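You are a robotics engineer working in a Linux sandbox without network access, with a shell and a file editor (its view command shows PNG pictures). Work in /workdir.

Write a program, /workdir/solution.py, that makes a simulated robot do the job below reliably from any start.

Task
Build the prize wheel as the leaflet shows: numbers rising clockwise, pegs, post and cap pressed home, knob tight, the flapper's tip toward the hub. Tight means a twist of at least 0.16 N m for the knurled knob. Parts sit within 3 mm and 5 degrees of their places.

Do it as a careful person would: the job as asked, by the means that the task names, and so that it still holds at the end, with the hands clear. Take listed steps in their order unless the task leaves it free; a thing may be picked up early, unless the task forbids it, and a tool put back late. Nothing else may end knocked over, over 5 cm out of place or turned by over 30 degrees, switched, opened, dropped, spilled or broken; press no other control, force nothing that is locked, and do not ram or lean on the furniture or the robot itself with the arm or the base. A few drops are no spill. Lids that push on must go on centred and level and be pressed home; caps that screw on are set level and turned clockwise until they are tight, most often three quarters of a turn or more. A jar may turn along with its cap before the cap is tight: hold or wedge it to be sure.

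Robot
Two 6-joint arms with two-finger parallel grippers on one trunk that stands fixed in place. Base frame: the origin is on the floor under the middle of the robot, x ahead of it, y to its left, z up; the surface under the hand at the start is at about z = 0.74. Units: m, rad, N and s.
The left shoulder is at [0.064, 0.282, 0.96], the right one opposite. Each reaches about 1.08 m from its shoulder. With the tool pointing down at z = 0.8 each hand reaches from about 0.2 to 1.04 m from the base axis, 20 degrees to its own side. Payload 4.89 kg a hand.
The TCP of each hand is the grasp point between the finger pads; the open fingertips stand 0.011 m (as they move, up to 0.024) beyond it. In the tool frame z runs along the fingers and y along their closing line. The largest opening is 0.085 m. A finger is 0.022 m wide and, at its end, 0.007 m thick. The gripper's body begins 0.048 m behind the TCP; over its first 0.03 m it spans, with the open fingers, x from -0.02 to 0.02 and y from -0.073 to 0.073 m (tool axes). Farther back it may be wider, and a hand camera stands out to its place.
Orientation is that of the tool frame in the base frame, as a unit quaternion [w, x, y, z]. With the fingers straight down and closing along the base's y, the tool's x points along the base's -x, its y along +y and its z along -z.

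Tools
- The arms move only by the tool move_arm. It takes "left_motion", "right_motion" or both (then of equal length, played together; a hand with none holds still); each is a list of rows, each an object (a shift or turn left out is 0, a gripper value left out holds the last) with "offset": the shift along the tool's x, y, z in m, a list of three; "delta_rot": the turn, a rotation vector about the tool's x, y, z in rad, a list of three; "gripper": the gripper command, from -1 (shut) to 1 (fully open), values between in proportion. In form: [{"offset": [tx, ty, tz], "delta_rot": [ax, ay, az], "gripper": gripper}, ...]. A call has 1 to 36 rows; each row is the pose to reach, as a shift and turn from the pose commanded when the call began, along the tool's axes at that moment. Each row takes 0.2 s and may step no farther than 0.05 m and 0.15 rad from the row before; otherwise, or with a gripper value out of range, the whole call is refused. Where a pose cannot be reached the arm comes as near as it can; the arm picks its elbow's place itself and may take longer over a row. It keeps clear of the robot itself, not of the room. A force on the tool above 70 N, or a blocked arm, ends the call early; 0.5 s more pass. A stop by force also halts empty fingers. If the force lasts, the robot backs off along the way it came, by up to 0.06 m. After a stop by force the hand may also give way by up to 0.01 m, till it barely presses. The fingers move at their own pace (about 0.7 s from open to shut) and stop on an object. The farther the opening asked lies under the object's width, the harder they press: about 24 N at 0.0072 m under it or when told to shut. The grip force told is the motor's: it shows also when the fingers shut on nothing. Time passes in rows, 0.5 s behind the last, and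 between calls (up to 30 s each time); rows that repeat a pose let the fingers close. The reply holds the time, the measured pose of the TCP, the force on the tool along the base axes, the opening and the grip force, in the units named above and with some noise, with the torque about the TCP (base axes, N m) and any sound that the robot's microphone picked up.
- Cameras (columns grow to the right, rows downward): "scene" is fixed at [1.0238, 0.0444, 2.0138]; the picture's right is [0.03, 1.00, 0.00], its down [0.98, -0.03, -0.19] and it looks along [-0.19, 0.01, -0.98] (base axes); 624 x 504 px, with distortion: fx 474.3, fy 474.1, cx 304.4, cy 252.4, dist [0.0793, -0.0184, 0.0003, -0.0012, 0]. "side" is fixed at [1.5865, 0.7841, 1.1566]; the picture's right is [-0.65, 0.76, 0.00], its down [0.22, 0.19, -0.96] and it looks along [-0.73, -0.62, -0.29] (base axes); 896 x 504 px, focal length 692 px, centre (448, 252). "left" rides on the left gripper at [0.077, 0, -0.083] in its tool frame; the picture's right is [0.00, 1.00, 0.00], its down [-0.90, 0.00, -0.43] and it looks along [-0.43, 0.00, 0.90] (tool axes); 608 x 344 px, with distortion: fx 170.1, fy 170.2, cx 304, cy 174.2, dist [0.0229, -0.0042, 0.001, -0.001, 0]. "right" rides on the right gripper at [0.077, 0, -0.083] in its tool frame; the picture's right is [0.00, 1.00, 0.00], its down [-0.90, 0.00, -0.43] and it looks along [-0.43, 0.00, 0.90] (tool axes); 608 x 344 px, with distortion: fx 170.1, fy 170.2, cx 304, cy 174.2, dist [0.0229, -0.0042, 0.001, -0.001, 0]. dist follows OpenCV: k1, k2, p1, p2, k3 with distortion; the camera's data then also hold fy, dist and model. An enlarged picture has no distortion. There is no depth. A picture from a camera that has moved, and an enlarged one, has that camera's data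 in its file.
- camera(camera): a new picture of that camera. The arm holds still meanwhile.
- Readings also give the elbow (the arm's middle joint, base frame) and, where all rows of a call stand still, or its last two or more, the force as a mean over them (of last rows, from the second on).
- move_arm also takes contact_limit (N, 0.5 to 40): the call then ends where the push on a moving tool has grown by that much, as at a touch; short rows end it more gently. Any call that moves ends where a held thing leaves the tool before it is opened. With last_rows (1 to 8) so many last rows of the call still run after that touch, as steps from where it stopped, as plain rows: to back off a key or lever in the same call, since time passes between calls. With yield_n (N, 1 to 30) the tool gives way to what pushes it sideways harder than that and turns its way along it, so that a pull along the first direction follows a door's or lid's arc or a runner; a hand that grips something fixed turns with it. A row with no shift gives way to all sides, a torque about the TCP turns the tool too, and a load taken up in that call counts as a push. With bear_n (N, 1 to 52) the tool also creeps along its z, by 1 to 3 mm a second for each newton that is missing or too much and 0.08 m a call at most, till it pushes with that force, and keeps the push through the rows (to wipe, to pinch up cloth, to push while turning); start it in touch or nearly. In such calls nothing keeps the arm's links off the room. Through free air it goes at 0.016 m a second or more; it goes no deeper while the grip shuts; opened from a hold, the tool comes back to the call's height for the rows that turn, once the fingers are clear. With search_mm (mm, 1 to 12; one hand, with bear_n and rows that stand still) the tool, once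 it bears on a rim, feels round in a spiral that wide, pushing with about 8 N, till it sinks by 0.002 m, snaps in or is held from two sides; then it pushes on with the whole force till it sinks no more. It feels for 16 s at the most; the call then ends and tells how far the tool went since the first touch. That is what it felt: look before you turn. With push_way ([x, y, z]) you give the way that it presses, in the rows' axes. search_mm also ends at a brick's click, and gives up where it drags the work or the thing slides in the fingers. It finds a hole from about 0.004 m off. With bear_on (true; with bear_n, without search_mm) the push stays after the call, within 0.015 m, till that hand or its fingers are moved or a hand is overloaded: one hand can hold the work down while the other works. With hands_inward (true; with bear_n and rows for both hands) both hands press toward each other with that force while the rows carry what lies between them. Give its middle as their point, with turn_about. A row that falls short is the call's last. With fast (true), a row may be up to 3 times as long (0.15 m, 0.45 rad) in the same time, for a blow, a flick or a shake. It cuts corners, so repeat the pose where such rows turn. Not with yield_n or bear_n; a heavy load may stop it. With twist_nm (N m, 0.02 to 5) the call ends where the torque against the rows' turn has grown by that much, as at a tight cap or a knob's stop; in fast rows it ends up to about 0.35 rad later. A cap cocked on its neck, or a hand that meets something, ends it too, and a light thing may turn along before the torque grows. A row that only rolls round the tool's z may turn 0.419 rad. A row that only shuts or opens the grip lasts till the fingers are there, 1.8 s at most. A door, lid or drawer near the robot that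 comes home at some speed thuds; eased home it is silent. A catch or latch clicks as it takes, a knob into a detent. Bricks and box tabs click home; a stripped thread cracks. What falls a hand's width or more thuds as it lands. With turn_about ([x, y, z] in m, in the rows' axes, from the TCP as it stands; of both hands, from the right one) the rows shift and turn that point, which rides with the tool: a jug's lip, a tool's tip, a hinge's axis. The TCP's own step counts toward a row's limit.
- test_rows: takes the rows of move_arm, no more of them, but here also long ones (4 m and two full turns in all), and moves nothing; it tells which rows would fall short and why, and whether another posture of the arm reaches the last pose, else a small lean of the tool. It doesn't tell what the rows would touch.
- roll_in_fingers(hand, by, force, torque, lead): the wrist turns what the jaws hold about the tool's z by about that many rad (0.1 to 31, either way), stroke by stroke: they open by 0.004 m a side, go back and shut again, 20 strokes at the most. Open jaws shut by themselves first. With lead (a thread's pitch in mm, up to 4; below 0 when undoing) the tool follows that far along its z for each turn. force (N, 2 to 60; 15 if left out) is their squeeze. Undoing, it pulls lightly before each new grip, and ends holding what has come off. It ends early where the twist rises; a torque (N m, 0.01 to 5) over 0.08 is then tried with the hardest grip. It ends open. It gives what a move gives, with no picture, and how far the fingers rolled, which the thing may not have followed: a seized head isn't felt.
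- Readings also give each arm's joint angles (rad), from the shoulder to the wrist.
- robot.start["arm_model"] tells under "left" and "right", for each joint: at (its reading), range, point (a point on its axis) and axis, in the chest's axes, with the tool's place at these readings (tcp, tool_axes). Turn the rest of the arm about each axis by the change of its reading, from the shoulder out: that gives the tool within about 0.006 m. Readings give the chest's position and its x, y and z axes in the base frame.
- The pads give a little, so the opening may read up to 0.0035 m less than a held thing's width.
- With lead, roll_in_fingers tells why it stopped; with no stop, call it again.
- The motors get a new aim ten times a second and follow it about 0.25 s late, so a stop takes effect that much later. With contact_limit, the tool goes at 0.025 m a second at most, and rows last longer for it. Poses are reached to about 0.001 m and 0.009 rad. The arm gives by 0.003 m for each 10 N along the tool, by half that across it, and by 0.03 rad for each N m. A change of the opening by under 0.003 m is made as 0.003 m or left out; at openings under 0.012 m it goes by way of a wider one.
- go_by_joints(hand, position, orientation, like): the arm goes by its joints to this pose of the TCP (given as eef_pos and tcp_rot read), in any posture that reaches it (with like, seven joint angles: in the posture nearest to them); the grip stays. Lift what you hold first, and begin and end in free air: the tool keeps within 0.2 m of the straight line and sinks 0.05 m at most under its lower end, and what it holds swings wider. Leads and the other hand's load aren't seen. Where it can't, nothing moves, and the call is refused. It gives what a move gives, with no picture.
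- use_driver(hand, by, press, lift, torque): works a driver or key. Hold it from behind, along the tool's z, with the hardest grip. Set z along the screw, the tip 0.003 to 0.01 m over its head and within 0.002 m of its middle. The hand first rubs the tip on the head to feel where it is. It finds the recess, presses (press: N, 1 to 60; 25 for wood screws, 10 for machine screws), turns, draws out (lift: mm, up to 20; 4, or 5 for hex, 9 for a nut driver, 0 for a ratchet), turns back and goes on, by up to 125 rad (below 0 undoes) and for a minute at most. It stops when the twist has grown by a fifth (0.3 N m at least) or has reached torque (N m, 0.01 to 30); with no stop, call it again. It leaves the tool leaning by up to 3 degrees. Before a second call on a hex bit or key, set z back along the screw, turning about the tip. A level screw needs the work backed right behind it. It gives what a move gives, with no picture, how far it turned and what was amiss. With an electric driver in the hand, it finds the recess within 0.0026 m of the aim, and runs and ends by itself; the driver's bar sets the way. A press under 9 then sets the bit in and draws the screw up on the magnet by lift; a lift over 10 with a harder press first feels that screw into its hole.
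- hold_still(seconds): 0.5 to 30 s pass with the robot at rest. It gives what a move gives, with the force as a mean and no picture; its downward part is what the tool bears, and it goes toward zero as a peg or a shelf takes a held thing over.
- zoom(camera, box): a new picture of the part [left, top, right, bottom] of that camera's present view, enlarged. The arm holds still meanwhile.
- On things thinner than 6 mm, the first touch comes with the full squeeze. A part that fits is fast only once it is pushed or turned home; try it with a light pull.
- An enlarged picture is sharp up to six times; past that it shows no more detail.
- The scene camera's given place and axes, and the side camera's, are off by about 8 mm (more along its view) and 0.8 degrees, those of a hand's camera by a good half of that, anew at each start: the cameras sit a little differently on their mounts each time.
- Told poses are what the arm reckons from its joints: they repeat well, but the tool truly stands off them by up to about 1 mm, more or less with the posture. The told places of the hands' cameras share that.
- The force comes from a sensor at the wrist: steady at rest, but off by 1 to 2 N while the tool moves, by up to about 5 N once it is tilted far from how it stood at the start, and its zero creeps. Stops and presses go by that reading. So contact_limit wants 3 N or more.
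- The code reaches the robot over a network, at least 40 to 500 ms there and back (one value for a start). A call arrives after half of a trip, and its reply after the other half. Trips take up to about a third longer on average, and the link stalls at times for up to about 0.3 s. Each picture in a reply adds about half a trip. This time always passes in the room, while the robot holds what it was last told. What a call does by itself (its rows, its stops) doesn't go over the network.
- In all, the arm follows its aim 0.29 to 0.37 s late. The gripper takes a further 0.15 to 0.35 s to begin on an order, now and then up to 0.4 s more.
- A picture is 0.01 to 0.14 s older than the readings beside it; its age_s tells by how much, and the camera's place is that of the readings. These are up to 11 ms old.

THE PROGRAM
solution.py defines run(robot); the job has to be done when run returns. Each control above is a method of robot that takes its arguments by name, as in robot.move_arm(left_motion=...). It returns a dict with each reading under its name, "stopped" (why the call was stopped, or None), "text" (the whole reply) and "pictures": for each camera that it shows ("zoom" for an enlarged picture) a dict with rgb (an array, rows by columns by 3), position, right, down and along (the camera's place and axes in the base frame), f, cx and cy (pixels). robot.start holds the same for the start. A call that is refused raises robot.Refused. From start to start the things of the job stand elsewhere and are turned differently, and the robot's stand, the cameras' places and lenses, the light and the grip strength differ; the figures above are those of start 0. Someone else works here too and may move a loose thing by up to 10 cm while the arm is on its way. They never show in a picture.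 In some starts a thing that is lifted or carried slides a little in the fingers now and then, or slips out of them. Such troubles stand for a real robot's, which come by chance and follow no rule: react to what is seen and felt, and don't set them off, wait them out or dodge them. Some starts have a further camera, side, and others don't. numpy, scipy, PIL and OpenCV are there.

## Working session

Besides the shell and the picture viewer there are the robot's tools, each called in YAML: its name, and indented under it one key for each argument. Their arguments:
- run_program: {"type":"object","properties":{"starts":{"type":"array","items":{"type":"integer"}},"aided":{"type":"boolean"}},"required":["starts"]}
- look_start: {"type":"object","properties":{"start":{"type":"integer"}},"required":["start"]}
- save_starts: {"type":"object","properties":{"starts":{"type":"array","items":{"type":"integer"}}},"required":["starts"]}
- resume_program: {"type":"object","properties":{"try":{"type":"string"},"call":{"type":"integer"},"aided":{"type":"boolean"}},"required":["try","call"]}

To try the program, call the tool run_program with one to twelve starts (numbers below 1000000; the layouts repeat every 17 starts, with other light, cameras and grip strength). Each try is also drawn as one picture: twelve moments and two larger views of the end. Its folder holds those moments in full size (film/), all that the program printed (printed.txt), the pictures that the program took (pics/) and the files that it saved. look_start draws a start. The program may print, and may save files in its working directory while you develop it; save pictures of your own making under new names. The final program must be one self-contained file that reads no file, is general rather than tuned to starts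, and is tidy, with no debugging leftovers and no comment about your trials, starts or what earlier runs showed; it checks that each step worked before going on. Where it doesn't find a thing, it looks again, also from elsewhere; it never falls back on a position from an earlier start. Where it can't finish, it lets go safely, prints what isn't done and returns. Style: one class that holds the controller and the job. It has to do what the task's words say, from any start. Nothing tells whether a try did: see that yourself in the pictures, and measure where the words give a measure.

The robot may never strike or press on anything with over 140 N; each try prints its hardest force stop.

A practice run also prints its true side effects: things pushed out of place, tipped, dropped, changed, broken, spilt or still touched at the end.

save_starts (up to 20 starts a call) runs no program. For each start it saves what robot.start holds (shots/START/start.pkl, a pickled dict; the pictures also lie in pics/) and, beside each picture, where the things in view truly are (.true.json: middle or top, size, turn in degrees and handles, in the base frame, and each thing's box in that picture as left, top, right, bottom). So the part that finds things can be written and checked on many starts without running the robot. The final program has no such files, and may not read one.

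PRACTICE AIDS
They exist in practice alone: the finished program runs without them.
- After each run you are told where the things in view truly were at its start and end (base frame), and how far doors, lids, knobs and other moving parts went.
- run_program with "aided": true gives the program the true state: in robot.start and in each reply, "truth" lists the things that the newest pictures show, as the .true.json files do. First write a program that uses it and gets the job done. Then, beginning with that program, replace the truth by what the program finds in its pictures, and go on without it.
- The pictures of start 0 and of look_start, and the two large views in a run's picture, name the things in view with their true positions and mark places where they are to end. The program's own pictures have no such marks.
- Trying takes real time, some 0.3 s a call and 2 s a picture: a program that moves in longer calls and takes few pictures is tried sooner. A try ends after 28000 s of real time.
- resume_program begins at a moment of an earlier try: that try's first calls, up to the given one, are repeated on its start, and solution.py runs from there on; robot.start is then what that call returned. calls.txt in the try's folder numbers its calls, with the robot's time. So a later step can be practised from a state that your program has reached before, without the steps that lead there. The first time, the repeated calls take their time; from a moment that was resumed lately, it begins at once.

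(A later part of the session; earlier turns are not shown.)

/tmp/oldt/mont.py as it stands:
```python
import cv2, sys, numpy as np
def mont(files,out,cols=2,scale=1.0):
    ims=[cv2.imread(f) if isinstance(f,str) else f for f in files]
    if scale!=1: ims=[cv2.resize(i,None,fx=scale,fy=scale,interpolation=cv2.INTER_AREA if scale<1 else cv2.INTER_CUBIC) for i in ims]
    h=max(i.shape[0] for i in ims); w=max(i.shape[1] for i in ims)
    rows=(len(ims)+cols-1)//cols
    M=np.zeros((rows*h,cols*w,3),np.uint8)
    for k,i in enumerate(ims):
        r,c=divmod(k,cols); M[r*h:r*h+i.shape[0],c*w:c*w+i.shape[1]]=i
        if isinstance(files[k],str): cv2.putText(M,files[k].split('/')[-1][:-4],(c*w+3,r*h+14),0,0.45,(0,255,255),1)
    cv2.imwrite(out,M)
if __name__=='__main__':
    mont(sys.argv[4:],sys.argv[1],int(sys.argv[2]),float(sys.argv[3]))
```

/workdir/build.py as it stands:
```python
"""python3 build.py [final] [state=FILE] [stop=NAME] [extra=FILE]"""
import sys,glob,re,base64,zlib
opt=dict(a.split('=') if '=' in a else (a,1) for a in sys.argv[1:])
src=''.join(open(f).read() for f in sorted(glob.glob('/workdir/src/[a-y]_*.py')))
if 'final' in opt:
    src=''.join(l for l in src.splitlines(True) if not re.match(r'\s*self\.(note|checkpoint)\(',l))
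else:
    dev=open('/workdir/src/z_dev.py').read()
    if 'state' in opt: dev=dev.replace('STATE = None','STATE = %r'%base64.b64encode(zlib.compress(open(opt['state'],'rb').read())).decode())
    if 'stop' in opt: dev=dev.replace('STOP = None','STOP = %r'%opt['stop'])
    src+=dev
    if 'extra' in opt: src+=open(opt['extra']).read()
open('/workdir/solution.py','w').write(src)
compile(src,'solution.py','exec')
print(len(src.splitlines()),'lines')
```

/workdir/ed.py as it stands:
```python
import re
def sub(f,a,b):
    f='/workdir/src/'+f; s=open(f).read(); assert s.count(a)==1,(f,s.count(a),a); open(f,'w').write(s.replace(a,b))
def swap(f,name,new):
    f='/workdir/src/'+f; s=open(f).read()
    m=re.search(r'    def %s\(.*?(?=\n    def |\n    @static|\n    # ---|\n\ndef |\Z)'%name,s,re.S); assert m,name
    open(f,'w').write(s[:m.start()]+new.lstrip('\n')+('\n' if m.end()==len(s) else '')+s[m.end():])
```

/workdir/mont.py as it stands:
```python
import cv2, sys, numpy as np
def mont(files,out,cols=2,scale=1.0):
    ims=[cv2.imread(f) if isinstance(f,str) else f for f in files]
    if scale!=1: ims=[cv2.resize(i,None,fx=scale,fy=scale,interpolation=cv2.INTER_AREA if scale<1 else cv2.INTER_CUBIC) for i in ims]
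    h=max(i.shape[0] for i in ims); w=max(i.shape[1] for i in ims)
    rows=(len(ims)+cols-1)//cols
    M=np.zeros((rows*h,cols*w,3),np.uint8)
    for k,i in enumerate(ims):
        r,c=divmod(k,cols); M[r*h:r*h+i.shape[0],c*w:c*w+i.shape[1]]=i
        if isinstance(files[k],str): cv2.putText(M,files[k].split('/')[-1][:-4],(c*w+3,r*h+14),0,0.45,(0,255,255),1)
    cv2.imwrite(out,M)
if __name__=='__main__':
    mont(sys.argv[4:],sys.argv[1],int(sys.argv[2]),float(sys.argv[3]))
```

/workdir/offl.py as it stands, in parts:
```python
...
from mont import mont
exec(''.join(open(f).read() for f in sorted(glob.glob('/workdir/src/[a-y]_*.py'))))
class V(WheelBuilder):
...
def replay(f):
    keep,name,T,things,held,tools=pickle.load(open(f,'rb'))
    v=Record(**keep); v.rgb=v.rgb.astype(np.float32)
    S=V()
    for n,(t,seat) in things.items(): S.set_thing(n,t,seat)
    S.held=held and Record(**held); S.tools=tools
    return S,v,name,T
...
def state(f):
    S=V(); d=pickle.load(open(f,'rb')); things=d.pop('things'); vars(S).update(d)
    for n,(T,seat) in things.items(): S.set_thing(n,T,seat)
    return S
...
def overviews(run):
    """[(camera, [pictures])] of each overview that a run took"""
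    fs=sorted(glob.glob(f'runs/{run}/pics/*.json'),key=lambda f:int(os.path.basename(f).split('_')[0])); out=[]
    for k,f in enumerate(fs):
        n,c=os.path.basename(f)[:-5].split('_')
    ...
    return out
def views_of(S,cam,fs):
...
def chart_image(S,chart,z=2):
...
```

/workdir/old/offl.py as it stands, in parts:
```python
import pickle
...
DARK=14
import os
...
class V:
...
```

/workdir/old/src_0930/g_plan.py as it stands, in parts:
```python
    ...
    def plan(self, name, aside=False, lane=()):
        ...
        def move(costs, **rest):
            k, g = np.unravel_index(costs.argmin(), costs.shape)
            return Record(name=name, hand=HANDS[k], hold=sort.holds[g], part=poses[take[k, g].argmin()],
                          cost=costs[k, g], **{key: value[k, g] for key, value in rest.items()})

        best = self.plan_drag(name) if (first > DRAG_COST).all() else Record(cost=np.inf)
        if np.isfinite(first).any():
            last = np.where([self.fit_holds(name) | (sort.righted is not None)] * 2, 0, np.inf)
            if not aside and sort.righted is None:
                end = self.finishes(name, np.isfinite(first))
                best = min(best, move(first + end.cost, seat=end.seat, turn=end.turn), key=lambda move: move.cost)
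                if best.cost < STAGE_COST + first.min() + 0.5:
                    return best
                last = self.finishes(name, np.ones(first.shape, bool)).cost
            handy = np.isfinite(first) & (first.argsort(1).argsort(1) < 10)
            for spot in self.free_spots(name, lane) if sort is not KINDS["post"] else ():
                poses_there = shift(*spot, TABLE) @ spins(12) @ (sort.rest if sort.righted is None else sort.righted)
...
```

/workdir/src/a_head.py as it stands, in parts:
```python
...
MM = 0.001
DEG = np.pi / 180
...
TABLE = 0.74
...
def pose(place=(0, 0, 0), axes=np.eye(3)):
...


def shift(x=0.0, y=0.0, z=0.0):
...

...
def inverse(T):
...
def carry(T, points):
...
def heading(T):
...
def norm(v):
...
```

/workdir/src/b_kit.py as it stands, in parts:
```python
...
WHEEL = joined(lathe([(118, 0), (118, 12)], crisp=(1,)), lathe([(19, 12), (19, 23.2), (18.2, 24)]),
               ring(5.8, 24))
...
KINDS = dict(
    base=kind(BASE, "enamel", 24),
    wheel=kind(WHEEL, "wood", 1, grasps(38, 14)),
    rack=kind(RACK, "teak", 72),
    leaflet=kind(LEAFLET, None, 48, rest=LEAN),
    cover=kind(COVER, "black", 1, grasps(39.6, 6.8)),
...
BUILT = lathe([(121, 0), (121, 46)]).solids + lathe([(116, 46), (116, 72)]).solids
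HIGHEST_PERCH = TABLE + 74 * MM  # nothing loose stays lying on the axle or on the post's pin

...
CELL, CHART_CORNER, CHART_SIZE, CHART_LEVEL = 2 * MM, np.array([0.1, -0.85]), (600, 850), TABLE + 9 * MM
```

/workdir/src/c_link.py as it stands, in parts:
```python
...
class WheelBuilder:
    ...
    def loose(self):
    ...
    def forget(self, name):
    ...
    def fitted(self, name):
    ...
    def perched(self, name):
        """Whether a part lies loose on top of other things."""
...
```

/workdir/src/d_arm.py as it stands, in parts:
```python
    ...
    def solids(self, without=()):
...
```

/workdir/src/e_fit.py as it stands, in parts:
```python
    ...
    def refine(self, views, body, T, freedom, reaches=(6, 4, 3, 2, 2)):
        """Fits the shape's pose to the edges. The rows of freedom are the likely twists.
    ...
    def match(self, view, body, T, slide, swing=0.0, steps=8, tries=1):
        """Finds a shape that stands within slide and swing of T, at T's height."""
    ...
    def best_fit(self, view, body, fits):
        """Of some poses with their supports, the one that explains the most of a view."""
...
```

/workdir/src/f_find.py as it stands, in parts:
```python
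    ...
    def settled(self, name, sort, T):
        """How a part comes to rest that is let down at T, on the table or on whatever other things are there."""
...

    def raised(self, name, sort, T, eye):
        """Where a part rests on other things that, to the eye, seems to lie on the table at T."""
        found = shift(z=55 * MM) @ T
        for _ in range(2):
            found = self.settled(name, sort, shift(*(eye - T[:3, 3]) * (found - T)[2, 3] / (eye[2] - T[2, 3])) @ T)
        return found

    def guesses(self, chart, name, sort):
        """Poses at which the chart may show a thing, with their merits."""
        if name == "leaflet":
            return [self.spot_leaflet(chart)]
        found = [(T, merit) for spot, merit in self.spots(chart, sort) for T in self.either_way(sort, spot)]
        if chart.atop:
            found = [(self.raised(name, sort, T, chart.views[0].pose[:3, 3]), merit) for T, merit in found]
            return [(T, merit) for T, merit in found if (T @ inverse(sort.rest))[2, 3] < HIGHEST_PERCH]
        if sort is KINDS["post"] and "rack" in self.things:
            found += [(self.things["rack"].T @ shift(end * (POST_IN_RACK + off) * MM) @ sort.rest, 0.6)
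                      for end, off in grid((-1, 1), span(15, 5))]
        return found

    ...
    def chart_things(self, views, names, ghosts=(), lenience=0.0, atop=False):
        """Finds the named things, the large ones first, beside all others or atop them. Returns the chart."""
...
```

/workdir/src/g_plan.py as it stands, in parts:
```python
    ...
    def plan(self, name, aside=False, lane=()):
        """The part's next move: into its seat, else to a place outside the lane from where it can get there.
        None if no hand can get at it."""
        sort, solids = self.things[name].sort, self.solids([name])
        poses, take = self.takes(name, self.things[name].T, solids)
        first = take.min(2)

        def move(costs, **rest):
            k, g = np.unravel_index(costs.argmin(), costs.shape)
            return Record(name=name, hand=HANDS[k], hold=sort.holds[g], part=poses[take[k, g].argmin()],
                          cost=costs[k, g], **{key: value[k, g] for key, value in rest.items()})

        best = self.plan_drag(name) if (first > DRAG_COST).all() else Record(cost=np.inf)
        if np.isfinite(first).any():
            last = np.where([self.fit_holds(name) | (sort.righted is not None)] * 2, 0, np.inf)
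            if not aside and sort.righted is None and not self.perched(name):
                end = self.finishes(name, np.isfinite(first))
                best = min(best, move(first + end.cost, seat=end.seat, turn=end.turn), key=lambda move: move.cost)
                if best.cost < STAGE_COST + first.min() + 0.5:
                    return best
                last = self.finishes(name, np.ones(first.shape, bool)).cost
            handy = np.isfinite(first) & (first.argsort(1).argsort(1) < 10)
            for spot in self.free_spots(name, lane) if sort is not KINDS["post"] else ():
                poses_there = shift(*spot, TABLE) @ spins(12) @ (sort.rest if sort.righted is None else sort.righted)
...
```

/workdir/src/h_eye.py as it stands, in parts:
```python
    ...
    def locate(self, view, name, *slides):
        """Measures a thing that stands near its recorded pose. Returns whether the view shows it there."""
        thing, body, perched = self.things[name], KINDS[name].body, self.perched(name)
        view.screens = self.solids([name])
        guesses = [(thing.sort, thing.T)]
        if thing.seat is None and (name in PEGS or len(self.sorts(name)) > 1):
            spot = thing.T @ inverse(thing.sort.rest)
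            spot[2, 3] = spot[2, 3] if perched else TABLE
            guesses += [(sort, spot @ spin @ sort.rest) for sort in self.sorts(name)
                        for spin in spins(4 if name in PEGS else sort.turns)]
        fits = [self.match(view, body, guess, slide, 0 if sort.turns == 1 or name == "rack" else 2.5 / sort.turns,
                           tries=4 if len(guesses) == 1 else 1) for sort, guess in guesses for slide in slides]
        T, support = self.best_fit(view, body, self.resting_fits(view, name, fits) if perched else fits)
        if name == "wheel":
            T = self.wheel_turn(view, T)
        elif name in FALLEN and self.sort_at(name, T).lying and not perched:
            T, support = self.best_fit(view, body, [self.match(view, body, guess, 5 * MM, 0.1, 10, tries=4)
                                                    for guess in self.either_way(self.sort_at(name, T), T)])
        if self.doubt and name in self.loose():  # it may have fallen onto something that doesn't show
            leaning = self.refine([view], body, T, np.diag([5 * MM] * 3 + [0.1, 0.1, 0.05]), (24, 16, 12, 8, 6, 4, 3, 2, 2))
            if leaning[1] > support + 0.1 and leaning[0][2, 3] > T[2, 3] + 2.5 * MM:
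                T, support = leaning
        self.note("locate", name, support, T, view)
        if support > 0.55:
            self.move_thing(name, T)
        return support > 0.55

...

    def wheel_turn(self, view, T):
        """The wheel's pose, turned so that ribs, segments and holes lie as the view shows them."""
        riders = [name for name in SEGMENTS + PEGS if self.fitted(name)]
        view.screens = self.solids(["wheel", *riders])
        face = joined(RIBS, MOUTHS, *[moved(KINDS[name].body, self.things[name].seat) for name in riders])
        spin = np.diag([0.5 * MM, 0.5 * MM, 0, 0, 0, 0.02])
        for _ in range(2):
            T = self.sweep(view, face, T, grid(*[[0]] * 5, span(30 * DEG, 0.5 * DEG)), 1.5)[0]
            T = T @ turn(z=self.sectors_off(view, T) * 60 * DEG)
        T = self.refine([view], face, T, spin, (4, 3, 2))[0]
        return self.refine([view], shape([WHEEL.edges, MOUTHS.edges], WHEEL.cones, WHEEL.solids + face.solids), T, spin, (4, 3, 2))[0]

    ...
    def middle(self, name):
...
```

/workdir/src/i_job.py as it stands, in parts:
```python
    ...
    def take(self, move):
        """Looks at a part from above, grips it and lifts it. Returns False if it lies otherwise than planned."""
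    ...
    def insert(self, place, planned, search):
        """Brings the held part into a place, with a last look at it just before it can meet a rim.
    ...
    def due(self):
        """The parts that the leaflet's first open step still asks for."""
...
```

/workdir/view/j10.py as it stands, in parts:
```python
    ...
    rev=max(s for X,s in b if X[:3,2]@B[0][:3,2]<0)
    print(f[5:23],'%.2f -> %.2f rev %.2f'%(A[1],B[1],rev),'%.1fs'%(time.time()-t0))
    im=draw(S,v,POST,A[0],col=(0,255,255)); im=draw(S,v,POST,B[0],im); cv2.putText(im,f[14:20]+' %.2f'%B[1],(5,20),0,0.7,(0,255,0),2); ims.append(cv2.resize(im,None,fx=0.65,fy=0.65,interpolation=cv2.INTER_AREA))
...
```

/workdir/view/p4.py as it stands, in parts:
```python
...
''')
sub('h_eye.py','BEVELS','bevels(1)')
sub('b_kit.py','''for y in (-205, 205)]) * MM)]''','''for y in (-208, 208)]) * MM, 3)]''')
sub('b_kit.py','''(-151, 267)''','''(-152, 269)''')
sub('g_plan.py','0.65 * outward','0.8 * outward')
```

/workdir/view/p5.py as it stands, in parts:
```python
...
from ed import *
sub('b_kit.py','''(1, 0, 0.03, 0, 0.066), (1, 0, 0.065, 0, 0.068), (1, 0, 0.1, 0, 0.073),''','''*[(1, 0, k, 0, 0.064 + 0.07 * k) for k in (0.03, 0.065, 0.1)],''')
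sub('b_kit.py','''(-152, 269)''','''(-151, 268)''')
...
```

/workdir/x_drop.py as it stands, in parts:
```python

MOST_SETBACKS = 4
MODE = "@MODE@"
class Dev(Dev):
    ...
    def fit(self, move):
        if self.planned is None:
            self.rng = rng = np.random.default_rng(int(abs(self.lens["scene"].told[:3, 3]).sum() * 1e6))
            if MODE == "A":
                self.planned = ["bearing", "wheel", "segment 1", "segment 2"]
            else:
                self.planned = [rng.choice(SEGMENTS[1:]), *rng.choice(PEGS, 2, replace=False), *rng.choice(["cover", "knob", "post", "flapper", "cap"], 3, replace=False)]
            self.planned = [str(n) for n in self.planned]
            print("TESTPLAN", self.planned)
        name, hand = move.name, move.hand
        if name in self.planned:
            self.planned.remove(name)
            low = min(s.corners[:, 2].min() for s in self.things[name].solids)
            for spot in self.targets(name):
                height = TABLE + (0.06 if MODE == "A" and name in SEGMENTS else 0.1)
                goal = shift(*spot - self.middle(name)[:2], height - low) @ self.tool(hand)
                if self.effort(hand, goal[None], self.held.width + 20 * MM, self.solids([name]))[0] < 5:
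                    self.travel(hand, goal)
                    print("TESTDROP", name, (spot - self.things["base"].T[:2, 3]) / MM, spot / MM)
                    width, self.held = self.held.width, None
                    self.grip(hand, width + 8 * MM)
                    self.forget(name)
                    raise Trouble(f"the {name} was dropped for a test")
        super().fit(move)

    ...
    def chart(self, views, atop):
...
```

View /tmp/m.png

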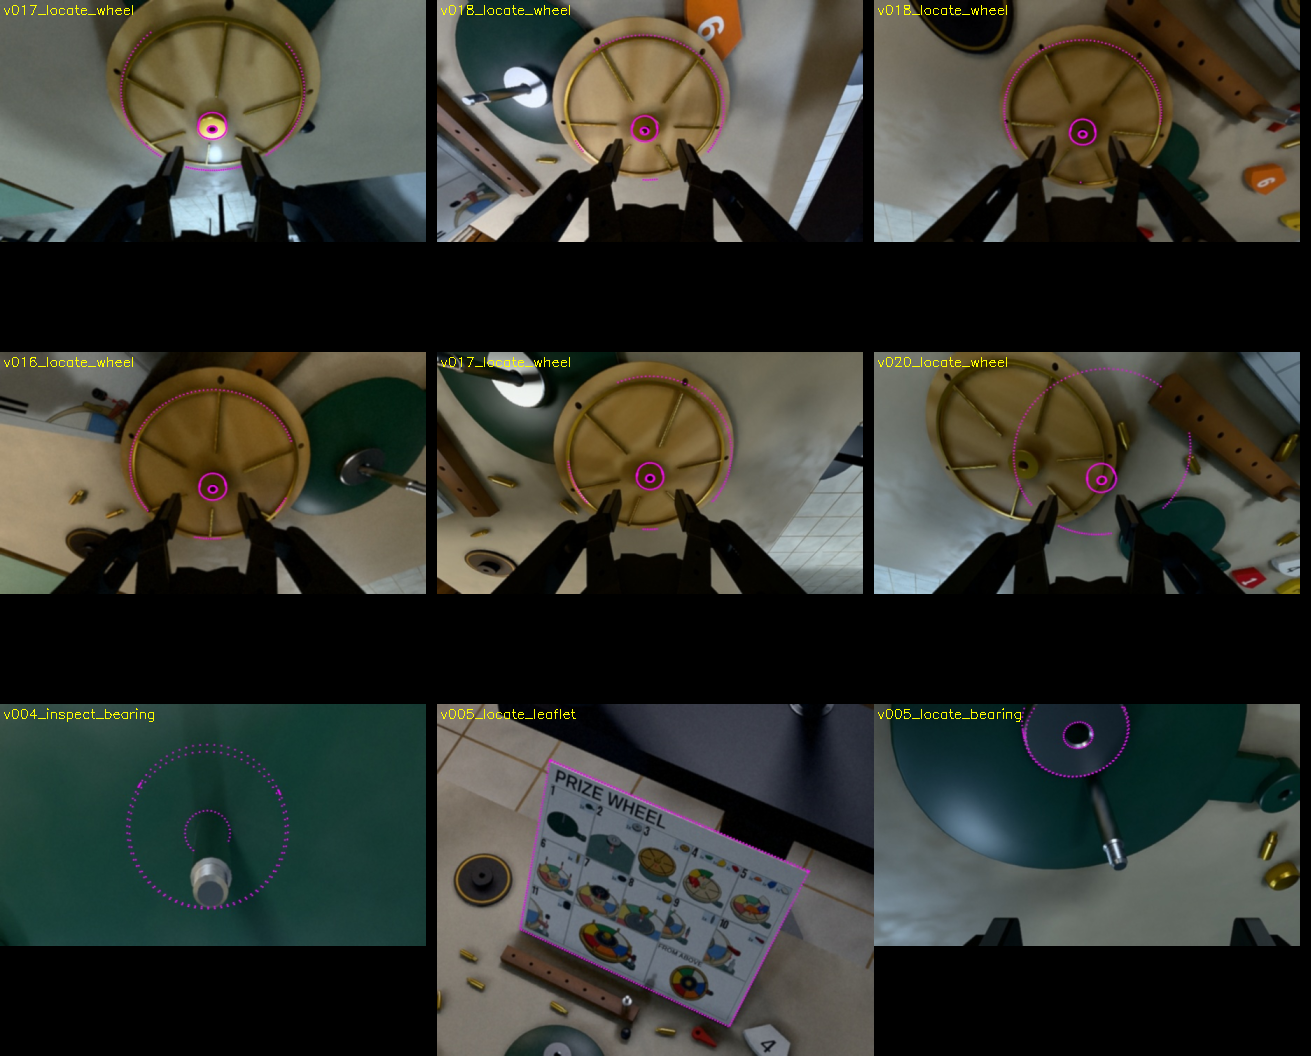

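```bash
cd /workdir && cat > /tmp/t7.py <<'E'
import sys; sys.path.insert(0,'/workdir')
from offl import *
TR={'170':(.885,-.091,.764),'171':(.487,.076,.766),'174':(.767,-.282,.768),'179':(.725,-.282,.770),'182':(.865,-.194,.764)}
F=np.diag([5*MM]*3+[0.1,0.1,0.05])
for s,tr in TR.items():
    for f in sorted(glob.glob(f'runs/048_start{s}/v*_locate_wheel.pkl'))[1:]:
        S,v,name,T=replay(f); body=WHEEL; v.screens=S.solids([name]); T=S.things[name].T
        sight=v.pose[:3,3]-S.middle(name); sight/=sight[2]; out=[]; t=time.time()
        fits=[]
        for h in (0,6,12,18,24):
            g=S.match(v,body,shift(z=h*MM)@T,20*MM)[0]
            for r in ((16,12,8,6,4,3,2,2),):
                fits.append(S.refine([v],body,g,F,r))
        for T1,sup in fits:
            out.append('%.2f:%s'%(sup,np.round((carry(T1,np.array([0,0,.012]))-tr)*1000).astype(int)))
        b=S.best_fit(v,body,fits)
        print(s,*out,'| best %.2f t%.1f'%(b[1],np.arccos(b[0][2,2])/DEG),'%.1fs'%(time.time()-t))
E
python3 /tmp/t7.py
```

```text
170 0.79:[ 13  -4 -13] 0.63:[  9  -2 -12] 0.56:[-6  2 -5] 0.89:[ 1  0 -1] 0.88:[ 1  0 -1] | best 0.89 t8.2 0.2s
170 0.76:[ -4  -6 -11] 1.00:[-1  0  0] 1.00:[-1  0  0] 1.00:[-1  0  0] 1.00:[-1  0  0] | best 1.00 t5.8 0.2s
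170 0.74:[ 10  -9 -13] 0.66:[ 10  -6 -13] 0.99:[0 0 0] 0.99:[0 0 0] 0.97:[0 0 0] | best 0.99 t6.4 0.2s
171 0.72:[  4  10 -20] 0.56:[  2   7 -14] 0.99:[ 0  1 -1] 0.99:[ 0  1 -1] 0.99:[ 0  1 -1] | best 0.99 t6.5 0.2s
171 0.66:[  6   9 -16] 0.48:[  1   7 -14] 0.98:[ 0  2 -1] 0.98:[ 0  2 -1] 0.98:[ 0  2 -1] | best 0.98 t6.6 0.2s
171 0.83:[  9  -7 -17] 0.98:[ 0 -1 -1] 0.98:[ 0 -1 -1] 0.98:[ 0 -1 -1] 0.98:[ 0 -1 -1] | best 0.98 t6.2 0.2s
174 0.82:[ 11   4 -19] 0.97:[ 1  0 -1] 0.97:[ 1  0 -1] 0.98:[ 1  0 -1] 0.97:[ 1  0 -1] | best 0.98 t4.5 0.2s
174 0.74:[ 10   0 -14] 0.97:[ 1  0 -1] 0.97:[ 1  0 -1] 0.97:[ 1  0 -1] 0.97:[ 1  0 -1] | best 0.97 t4.6 0.2s
174 0.76:[  8  -5 -13] 0.71:[ 4 -4 -9] 0.95:[ 1  0 -1] 0.94:[ 1  0 -1] 0.94:[0 0 0] | best 0.95 t4.7 0.2s
179 0.83:[  8  -8 -16] 0.79:[  8  -9 -16] 0.94:[ 0  0 -1] 0.94:[ 0  0 -1] 0.94:[ 0  0 -1] | best 0.94 t2.0 0.2s
179 0.66:[ -3 -12 -16] 0.69:[ -2 -10 -13] 0.66:[-1 -6 -9] 0.95:[ 0  0 -1] 0.95:[ 0  0 -1] | best 0.95 t1.9 0.2s
179 0.76:[  0 -13 -19] 0.78:[  1 -10 -15] 0.81:[  0 -10 -14] 0.95:[ 0  0 -1] 0.95:[ 0  0 -1] | best 0.95 t1.8 0.2s
182 0.70:[  2  -9 -18] 0.70:[ 1 -4 -8] 0.99:[ 0  0 -1] 0.99:[ 0  0 -1] 0.99:[0 0 0] | best 0.99 t5.9 0.2s
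182 0.79:[ 12   0 -18] 0.66:[  8  -1 -10] 0.95:[0 0 0] 0.94:[0 0 0] 0.95:[0 0 0] | best 0.95 t6.0 0.2s
182 0.57:[ 12  -6 -12] 0.65:[  7  -4 -10] 0.97:[0 0 0] 0.97:[0 0 0] 0.97:[0 0 0] | best 0.97 t5.8 0.2s
```

```bash
cd /workdir && python3 - <<'E'
from ed import *
sub('h_eye.py','''            leaning = self.refine([view], body, T, np.diag([5 * MM] * 3 + [0.1, 0.1, 0.05]), (24, 16, 12, 8, 6, 4, 3, 2, 2))
            if leaning[1] > support + 0.1 and leaning[0][2, 3] > T[2, 3] + 2.5 * MM:
                T, support = leaning
''','''            T, support = self.best_fit(view, body, [(T, support), *self.leaning_fits(view, body, T, support + 0.1)])
''')
sub('h_eye.py','''    def wheel_turn(''','''    def leaning_fits(self, view, body, T, least):
        """The fits higher up than T, at any lean, that have more than the least support."""
        freedom, reach = np.diag([5 * MM] * 3 + [0.1, 0.1, 0.05]), (16, 12, 8, 6, 4, 3, 2, 2)
        fits = [self.refine([view], body, self.match(view, body, shift(z=height * MM) @ T, 20 * MM)[0], freedom, reach)
                for height in (3, 8, 13, 18, 24)]
        return [fit for fit in fits if fit[1] > least and fit[0][2, 3] > T[2, 3] + 2.5 * MM]

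    def wheel_turn(''')
E
cat > /tmp/t6.py <<'E'
import sys; sys.path.insert(0,'/workdir')
from offl import *
import collections
n=collections.Counter()
for f in sorted(glob.glob('runs/047_*/v*_locate_*.pkl')+glob.glob('runs/048_*/v*_locate_[bs]e*.pkl')):
    if any(k in f for k in ('rack','base','leaflet')): continue
    S,v,name,T=replay(f)
    if S.things[name].seat is not None: continue
    body=KINDS[name].body; v.screens=S.solids([name])
    s0=S.refine([v],body,T,np.diag([1e-4]*3+[0,0,1e-4]),(2,))[1]; n[name.split()[0]]+=1
    fits=S.leaning_fits(v,body,T,s0+0.1)
    if fits:
        T1,s1=S.best_fit(v,body,fits+[(T,s0)])
        if s1!=s0: print(f[5:],'%.2f -> %.2f'%(s0,s1),((T1-T)[:3,3]/MM).round(1),'t%.0f'%(np.arccos(T1[2,2])/DEG))
print(n)
E
cat > /tmp/t8.py <<'E'
import sys; sys.path.insert(0,'/workdir')
from offl import *
def show(T): return "(%.1f %.1f %.1f h%.1f t%.1f)" % (*(T[:3, 3] * 1000 - (0, 0, 740)), heading(T) / DEG, np.arccos(min(T[2, 2], 1)) / DEG)
for s,tr in (('175',(.761,-.146)),('177',(.759,-.098)),('172',(.760,-.156))):
    run='048_start'+s; S=state(sorted(glob.glob(f'runs/{run}/state*.pkl'))[2]); S.forget('bearing')
    cam,fs=[o for o in overviews(run) if o[0]=='scene'][2]; vs=views_of(S,cam,fs)
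    for atop in (False,True):
        S.notes=[]; ch=S.chart_things(vs,['bearing'],atop=atop)
        for n in S.notes: print(s,atop,'%.2f %.2f'%n[2:4],show(n[4]))
        S.forget('bearing')
    im=chart_image(S,ch,4); im=np.uint8(255*(im/255)**0.6)
    c=np.int32((np.array(tr)-CHART_CORNER)/CELL*4); k=c//4
    print(ch.tones[k[0]-6:k[0]+7:6,k[1]+6].round(2),ch.tones[k[0]+25,k[1]+5].round(2))
    cv2.imwrite(f'/tmp/p{s}.png',im[c[0]-200:c[0]+200,c[1]-200:c[1]+200])
E
python3 /tmp/t6.py > /tmp/o6.txt & python3 /tmp/t8.py; wait; cat /tmp/o6.txt; python3 mont.py /tmp/m.png 3 1 /tmp/p175.png /tmp/p177.png /tmp/p172.png
```

```text
175 True 0.32 0.58 (690.3 -39.8 19.9 h-0.1 t9.2)
175 True 0.30 0.46 (698.0 -77.5 19.3 h-0.3 t8.9)
[[-0.26 -0.   -0.05]
 [-0.28 -0.01 -0.05]
 [-0.29 -0.01 -0.05]] [-0.01 -0.    0.  ]
177 True 0.47 0.91 (725.5 -70.8 17.0 h0.1 t9.2)
177 True 0.16 0.70 (730.6 -101.3 17.4 h-0.1 t9.2)
177 True 0.13 0.76 (734.6 -49.4 15.0 h0.3 t8.9)
[[-0.01 -0.06 -0.16]
 [-0.04 -0.07 -0.15]
 [-0.69 -0.08 -0.17]] [-1.46 -0.85  0.03]
172 True 0.44 0.58 (732.4 -150.3 17.8 h-0.1 t9.2)
172 True 0.32 1.09 (775.2 -153.4 73.0 h-3.9 t29.2)
[[ 0.02 -0.07 -0.15]
 [-0.02 -0.07 -0.15]
 [-0.09 -0.06 -0.13]] [-1.11 -0.74 -0.05]
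047_start230/v074_locate_peg5.pkl 0.70 -> 0.80 [ 0.2 -0.1  3.2] t99
047_start233/v001_locate_bearing.pkl 0.03 -> 0.70 [22.2  3.1 17.7] t20
047_start236/v183_locate_knob.pkl 0.56 -> 0.71 [ 0.7 -1.3 20.4] t89
048_start170/v003_locate_bearing.pkl 0.50 -> 0.68 [-0.7 -1.4  7.1] t12
048_start171/v003_locate_bearing.pkl 0.50 -> 0.75 [-1.3  1.   8.2] t19
048_start174/v005_locate_bearing.pkl 0.61 -> 0.88 [-1.2  0.6  2.5] t0
048_start179/v003_locate_bearing.pkl 0.52 -> 0.94 [-2.3  0.6  8.6] t17
Counter({'peg': 131, 'segment': 97, 'bearing': 37, 'knob': 25, 'wheel': 15, 'flapper': 14, 'cap': 14, 'cover': 12, 'post': 11})
```

View /tmp/m.png

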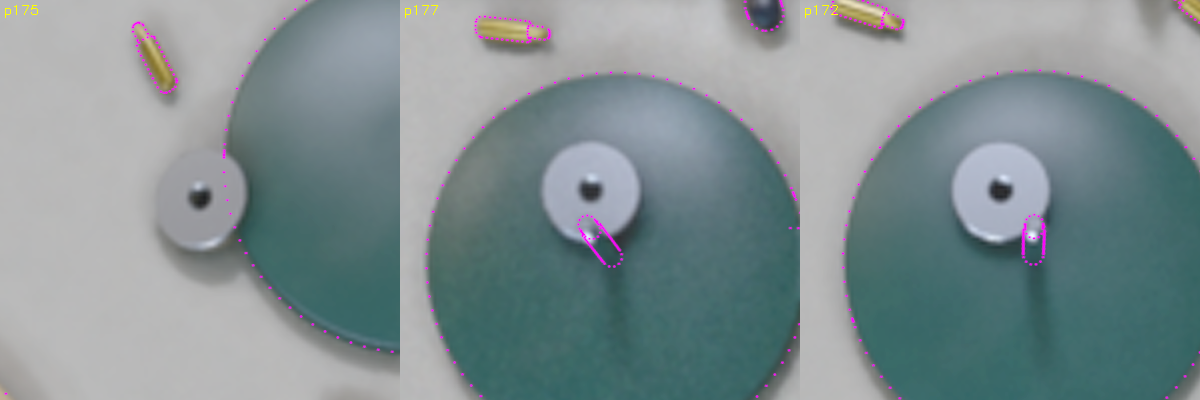

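```bash
cd /workdir && python3 - <<'E'
from ed import *
sub('h_eye.py','''        if self.doubt and name in self.loose():  # it may have fallen onto something that doesn't show
            T, support = self.best_fit(view, body, [(T, support), *self.leaning_fits(view, body, T, support + 0.1)])
''','''        if self.doubt and name in self.loose() and name in self.due():  # it may have fallen onto something
            T, support = self.best_fit(view, body, [(T, support), *self.leaning_fits(view, body, T, support + 0.12)])
''')
swap('f_find.py','raised','''
    def raised(self, name, sort, T, eye):
        """The poses in which a part may rest on other things if, to the eye, it seems to lie on the table at T."""
        sight, found = (eye - T[:3, 3]) / (eye[2] - T[2, 3]), []
        for level in (15 * MM, 40 * MM, 60 * MM):
            for _ in range(2):
                there = self.settled(name, sort, shift(*level * sight) @ T)
                level = (there - T)[2, 3]
            if level < HIGHEST_PERCH and all(norm((there - other)[:3, 3]) > 2 * MM for other in found):
                found.append(there)
        return found
''')
sub('f_find.py','''            found = [(self.raised(name, sort, T, chart.views[0].pose[:3, 3]), merit) for T, merit in found]
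            return [(T, merit) for T, merit in found if (T @ inverse(sort.rest))[2, 3] < HIGHEST_PERCH]
''','''            return [(T, merit) for spot, merit in found for T in self.raised(name, sort, spot, chart.views[0].pose[:3, 3])]
''')
sub('b_kit.py','HIGHEST_PERCH = TABLE + 74 * MM','HIGHEST_PERCH = 72.9 * MM')
sub('g_plan.py','''            if not aside and sort.righted is None and not self.perched(name):''','''            if not aside and sort.righted is None:''')
sub('g_plan.py','''        first = take.min(2)

''','''        first = take.min(2)
        aside = aside or (self.perched(name) and (self.fitted("wheel") or name not in self.due()))

''')
E
python3 /tmp/t8.py; sed -i 's/self.planned = \[rng.choice(SEGMENTS\[1:\]),/self.planned = [rng.choice(["wheel", "wheel", "bearing", "segment 1"]), rng.choice(SEGMENTS[1:]),/' x_drop.py; sed 's/@MODE@/B/' x_drop.py > /tmp/xb.py; python3 build.py extra=/tmp/xb.py
```

```text
175 True 0.32 0.55 (688.4 -52.3 19.8 h-0.1 t9.2)
175 True 0.30 0.45 (697.8 -77.5 19.2 h-0.3 t8.9)
[[-0.26 -0.   -0.05]
 [-0.28 -0.01 -0.05]
 [-0.29 -0.01 -0.05]] [-0.01 -0.    0.  ]
177 True 0.47 0.91 (725.5 -70.8 16.9 h0.1 t9.2)
177 True 0.35 1.64 (760.2 -98.9 22.2 h-0.2 t8.3)
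177 True 0.16 0.69 (725.0 -104.7 17.3 h-0.1 t9.2)
177 True 0.13 0.76 (734.5 -49.5 15.0 h0.3 t8.9)
[[-0.01 -0.06 -0.16]
 [-0.04 -0.07 -0.15]
 [-0.69 -0.08 -0.17]] [-1.46 -0.85  0.03]
172 True 0.44 0.57 (732.5 -150.5 17.7 h-0.1 t9.2)
172 True 0.32 1.69 (760.8 -156.3 22.0 h-0.3 t8.3)
[[ 0.02 -0.07 -0.15]
 [-0.02 -0.07 -0.15]
 [-0.09 -0.06 -0.13]] [-1.11 -0.74 -0.05]
2165 lines
```

```bash
cd /workdir && sed -i 's/HIGHEST_PERCH = 72.9 \* MM/HIGHEST_PERCH = 74 * MM/' src/b_kit.py && sed -i 's/^MOST_SETBACKS = 4/MOST_SETBACKS = 5/' x_drop.py && sed 's/@MODE@/B/' x_drop.py > /tmp/xb.py; python3 build.py extra=/tmp/xb.py
```

```text
2165 lines
```

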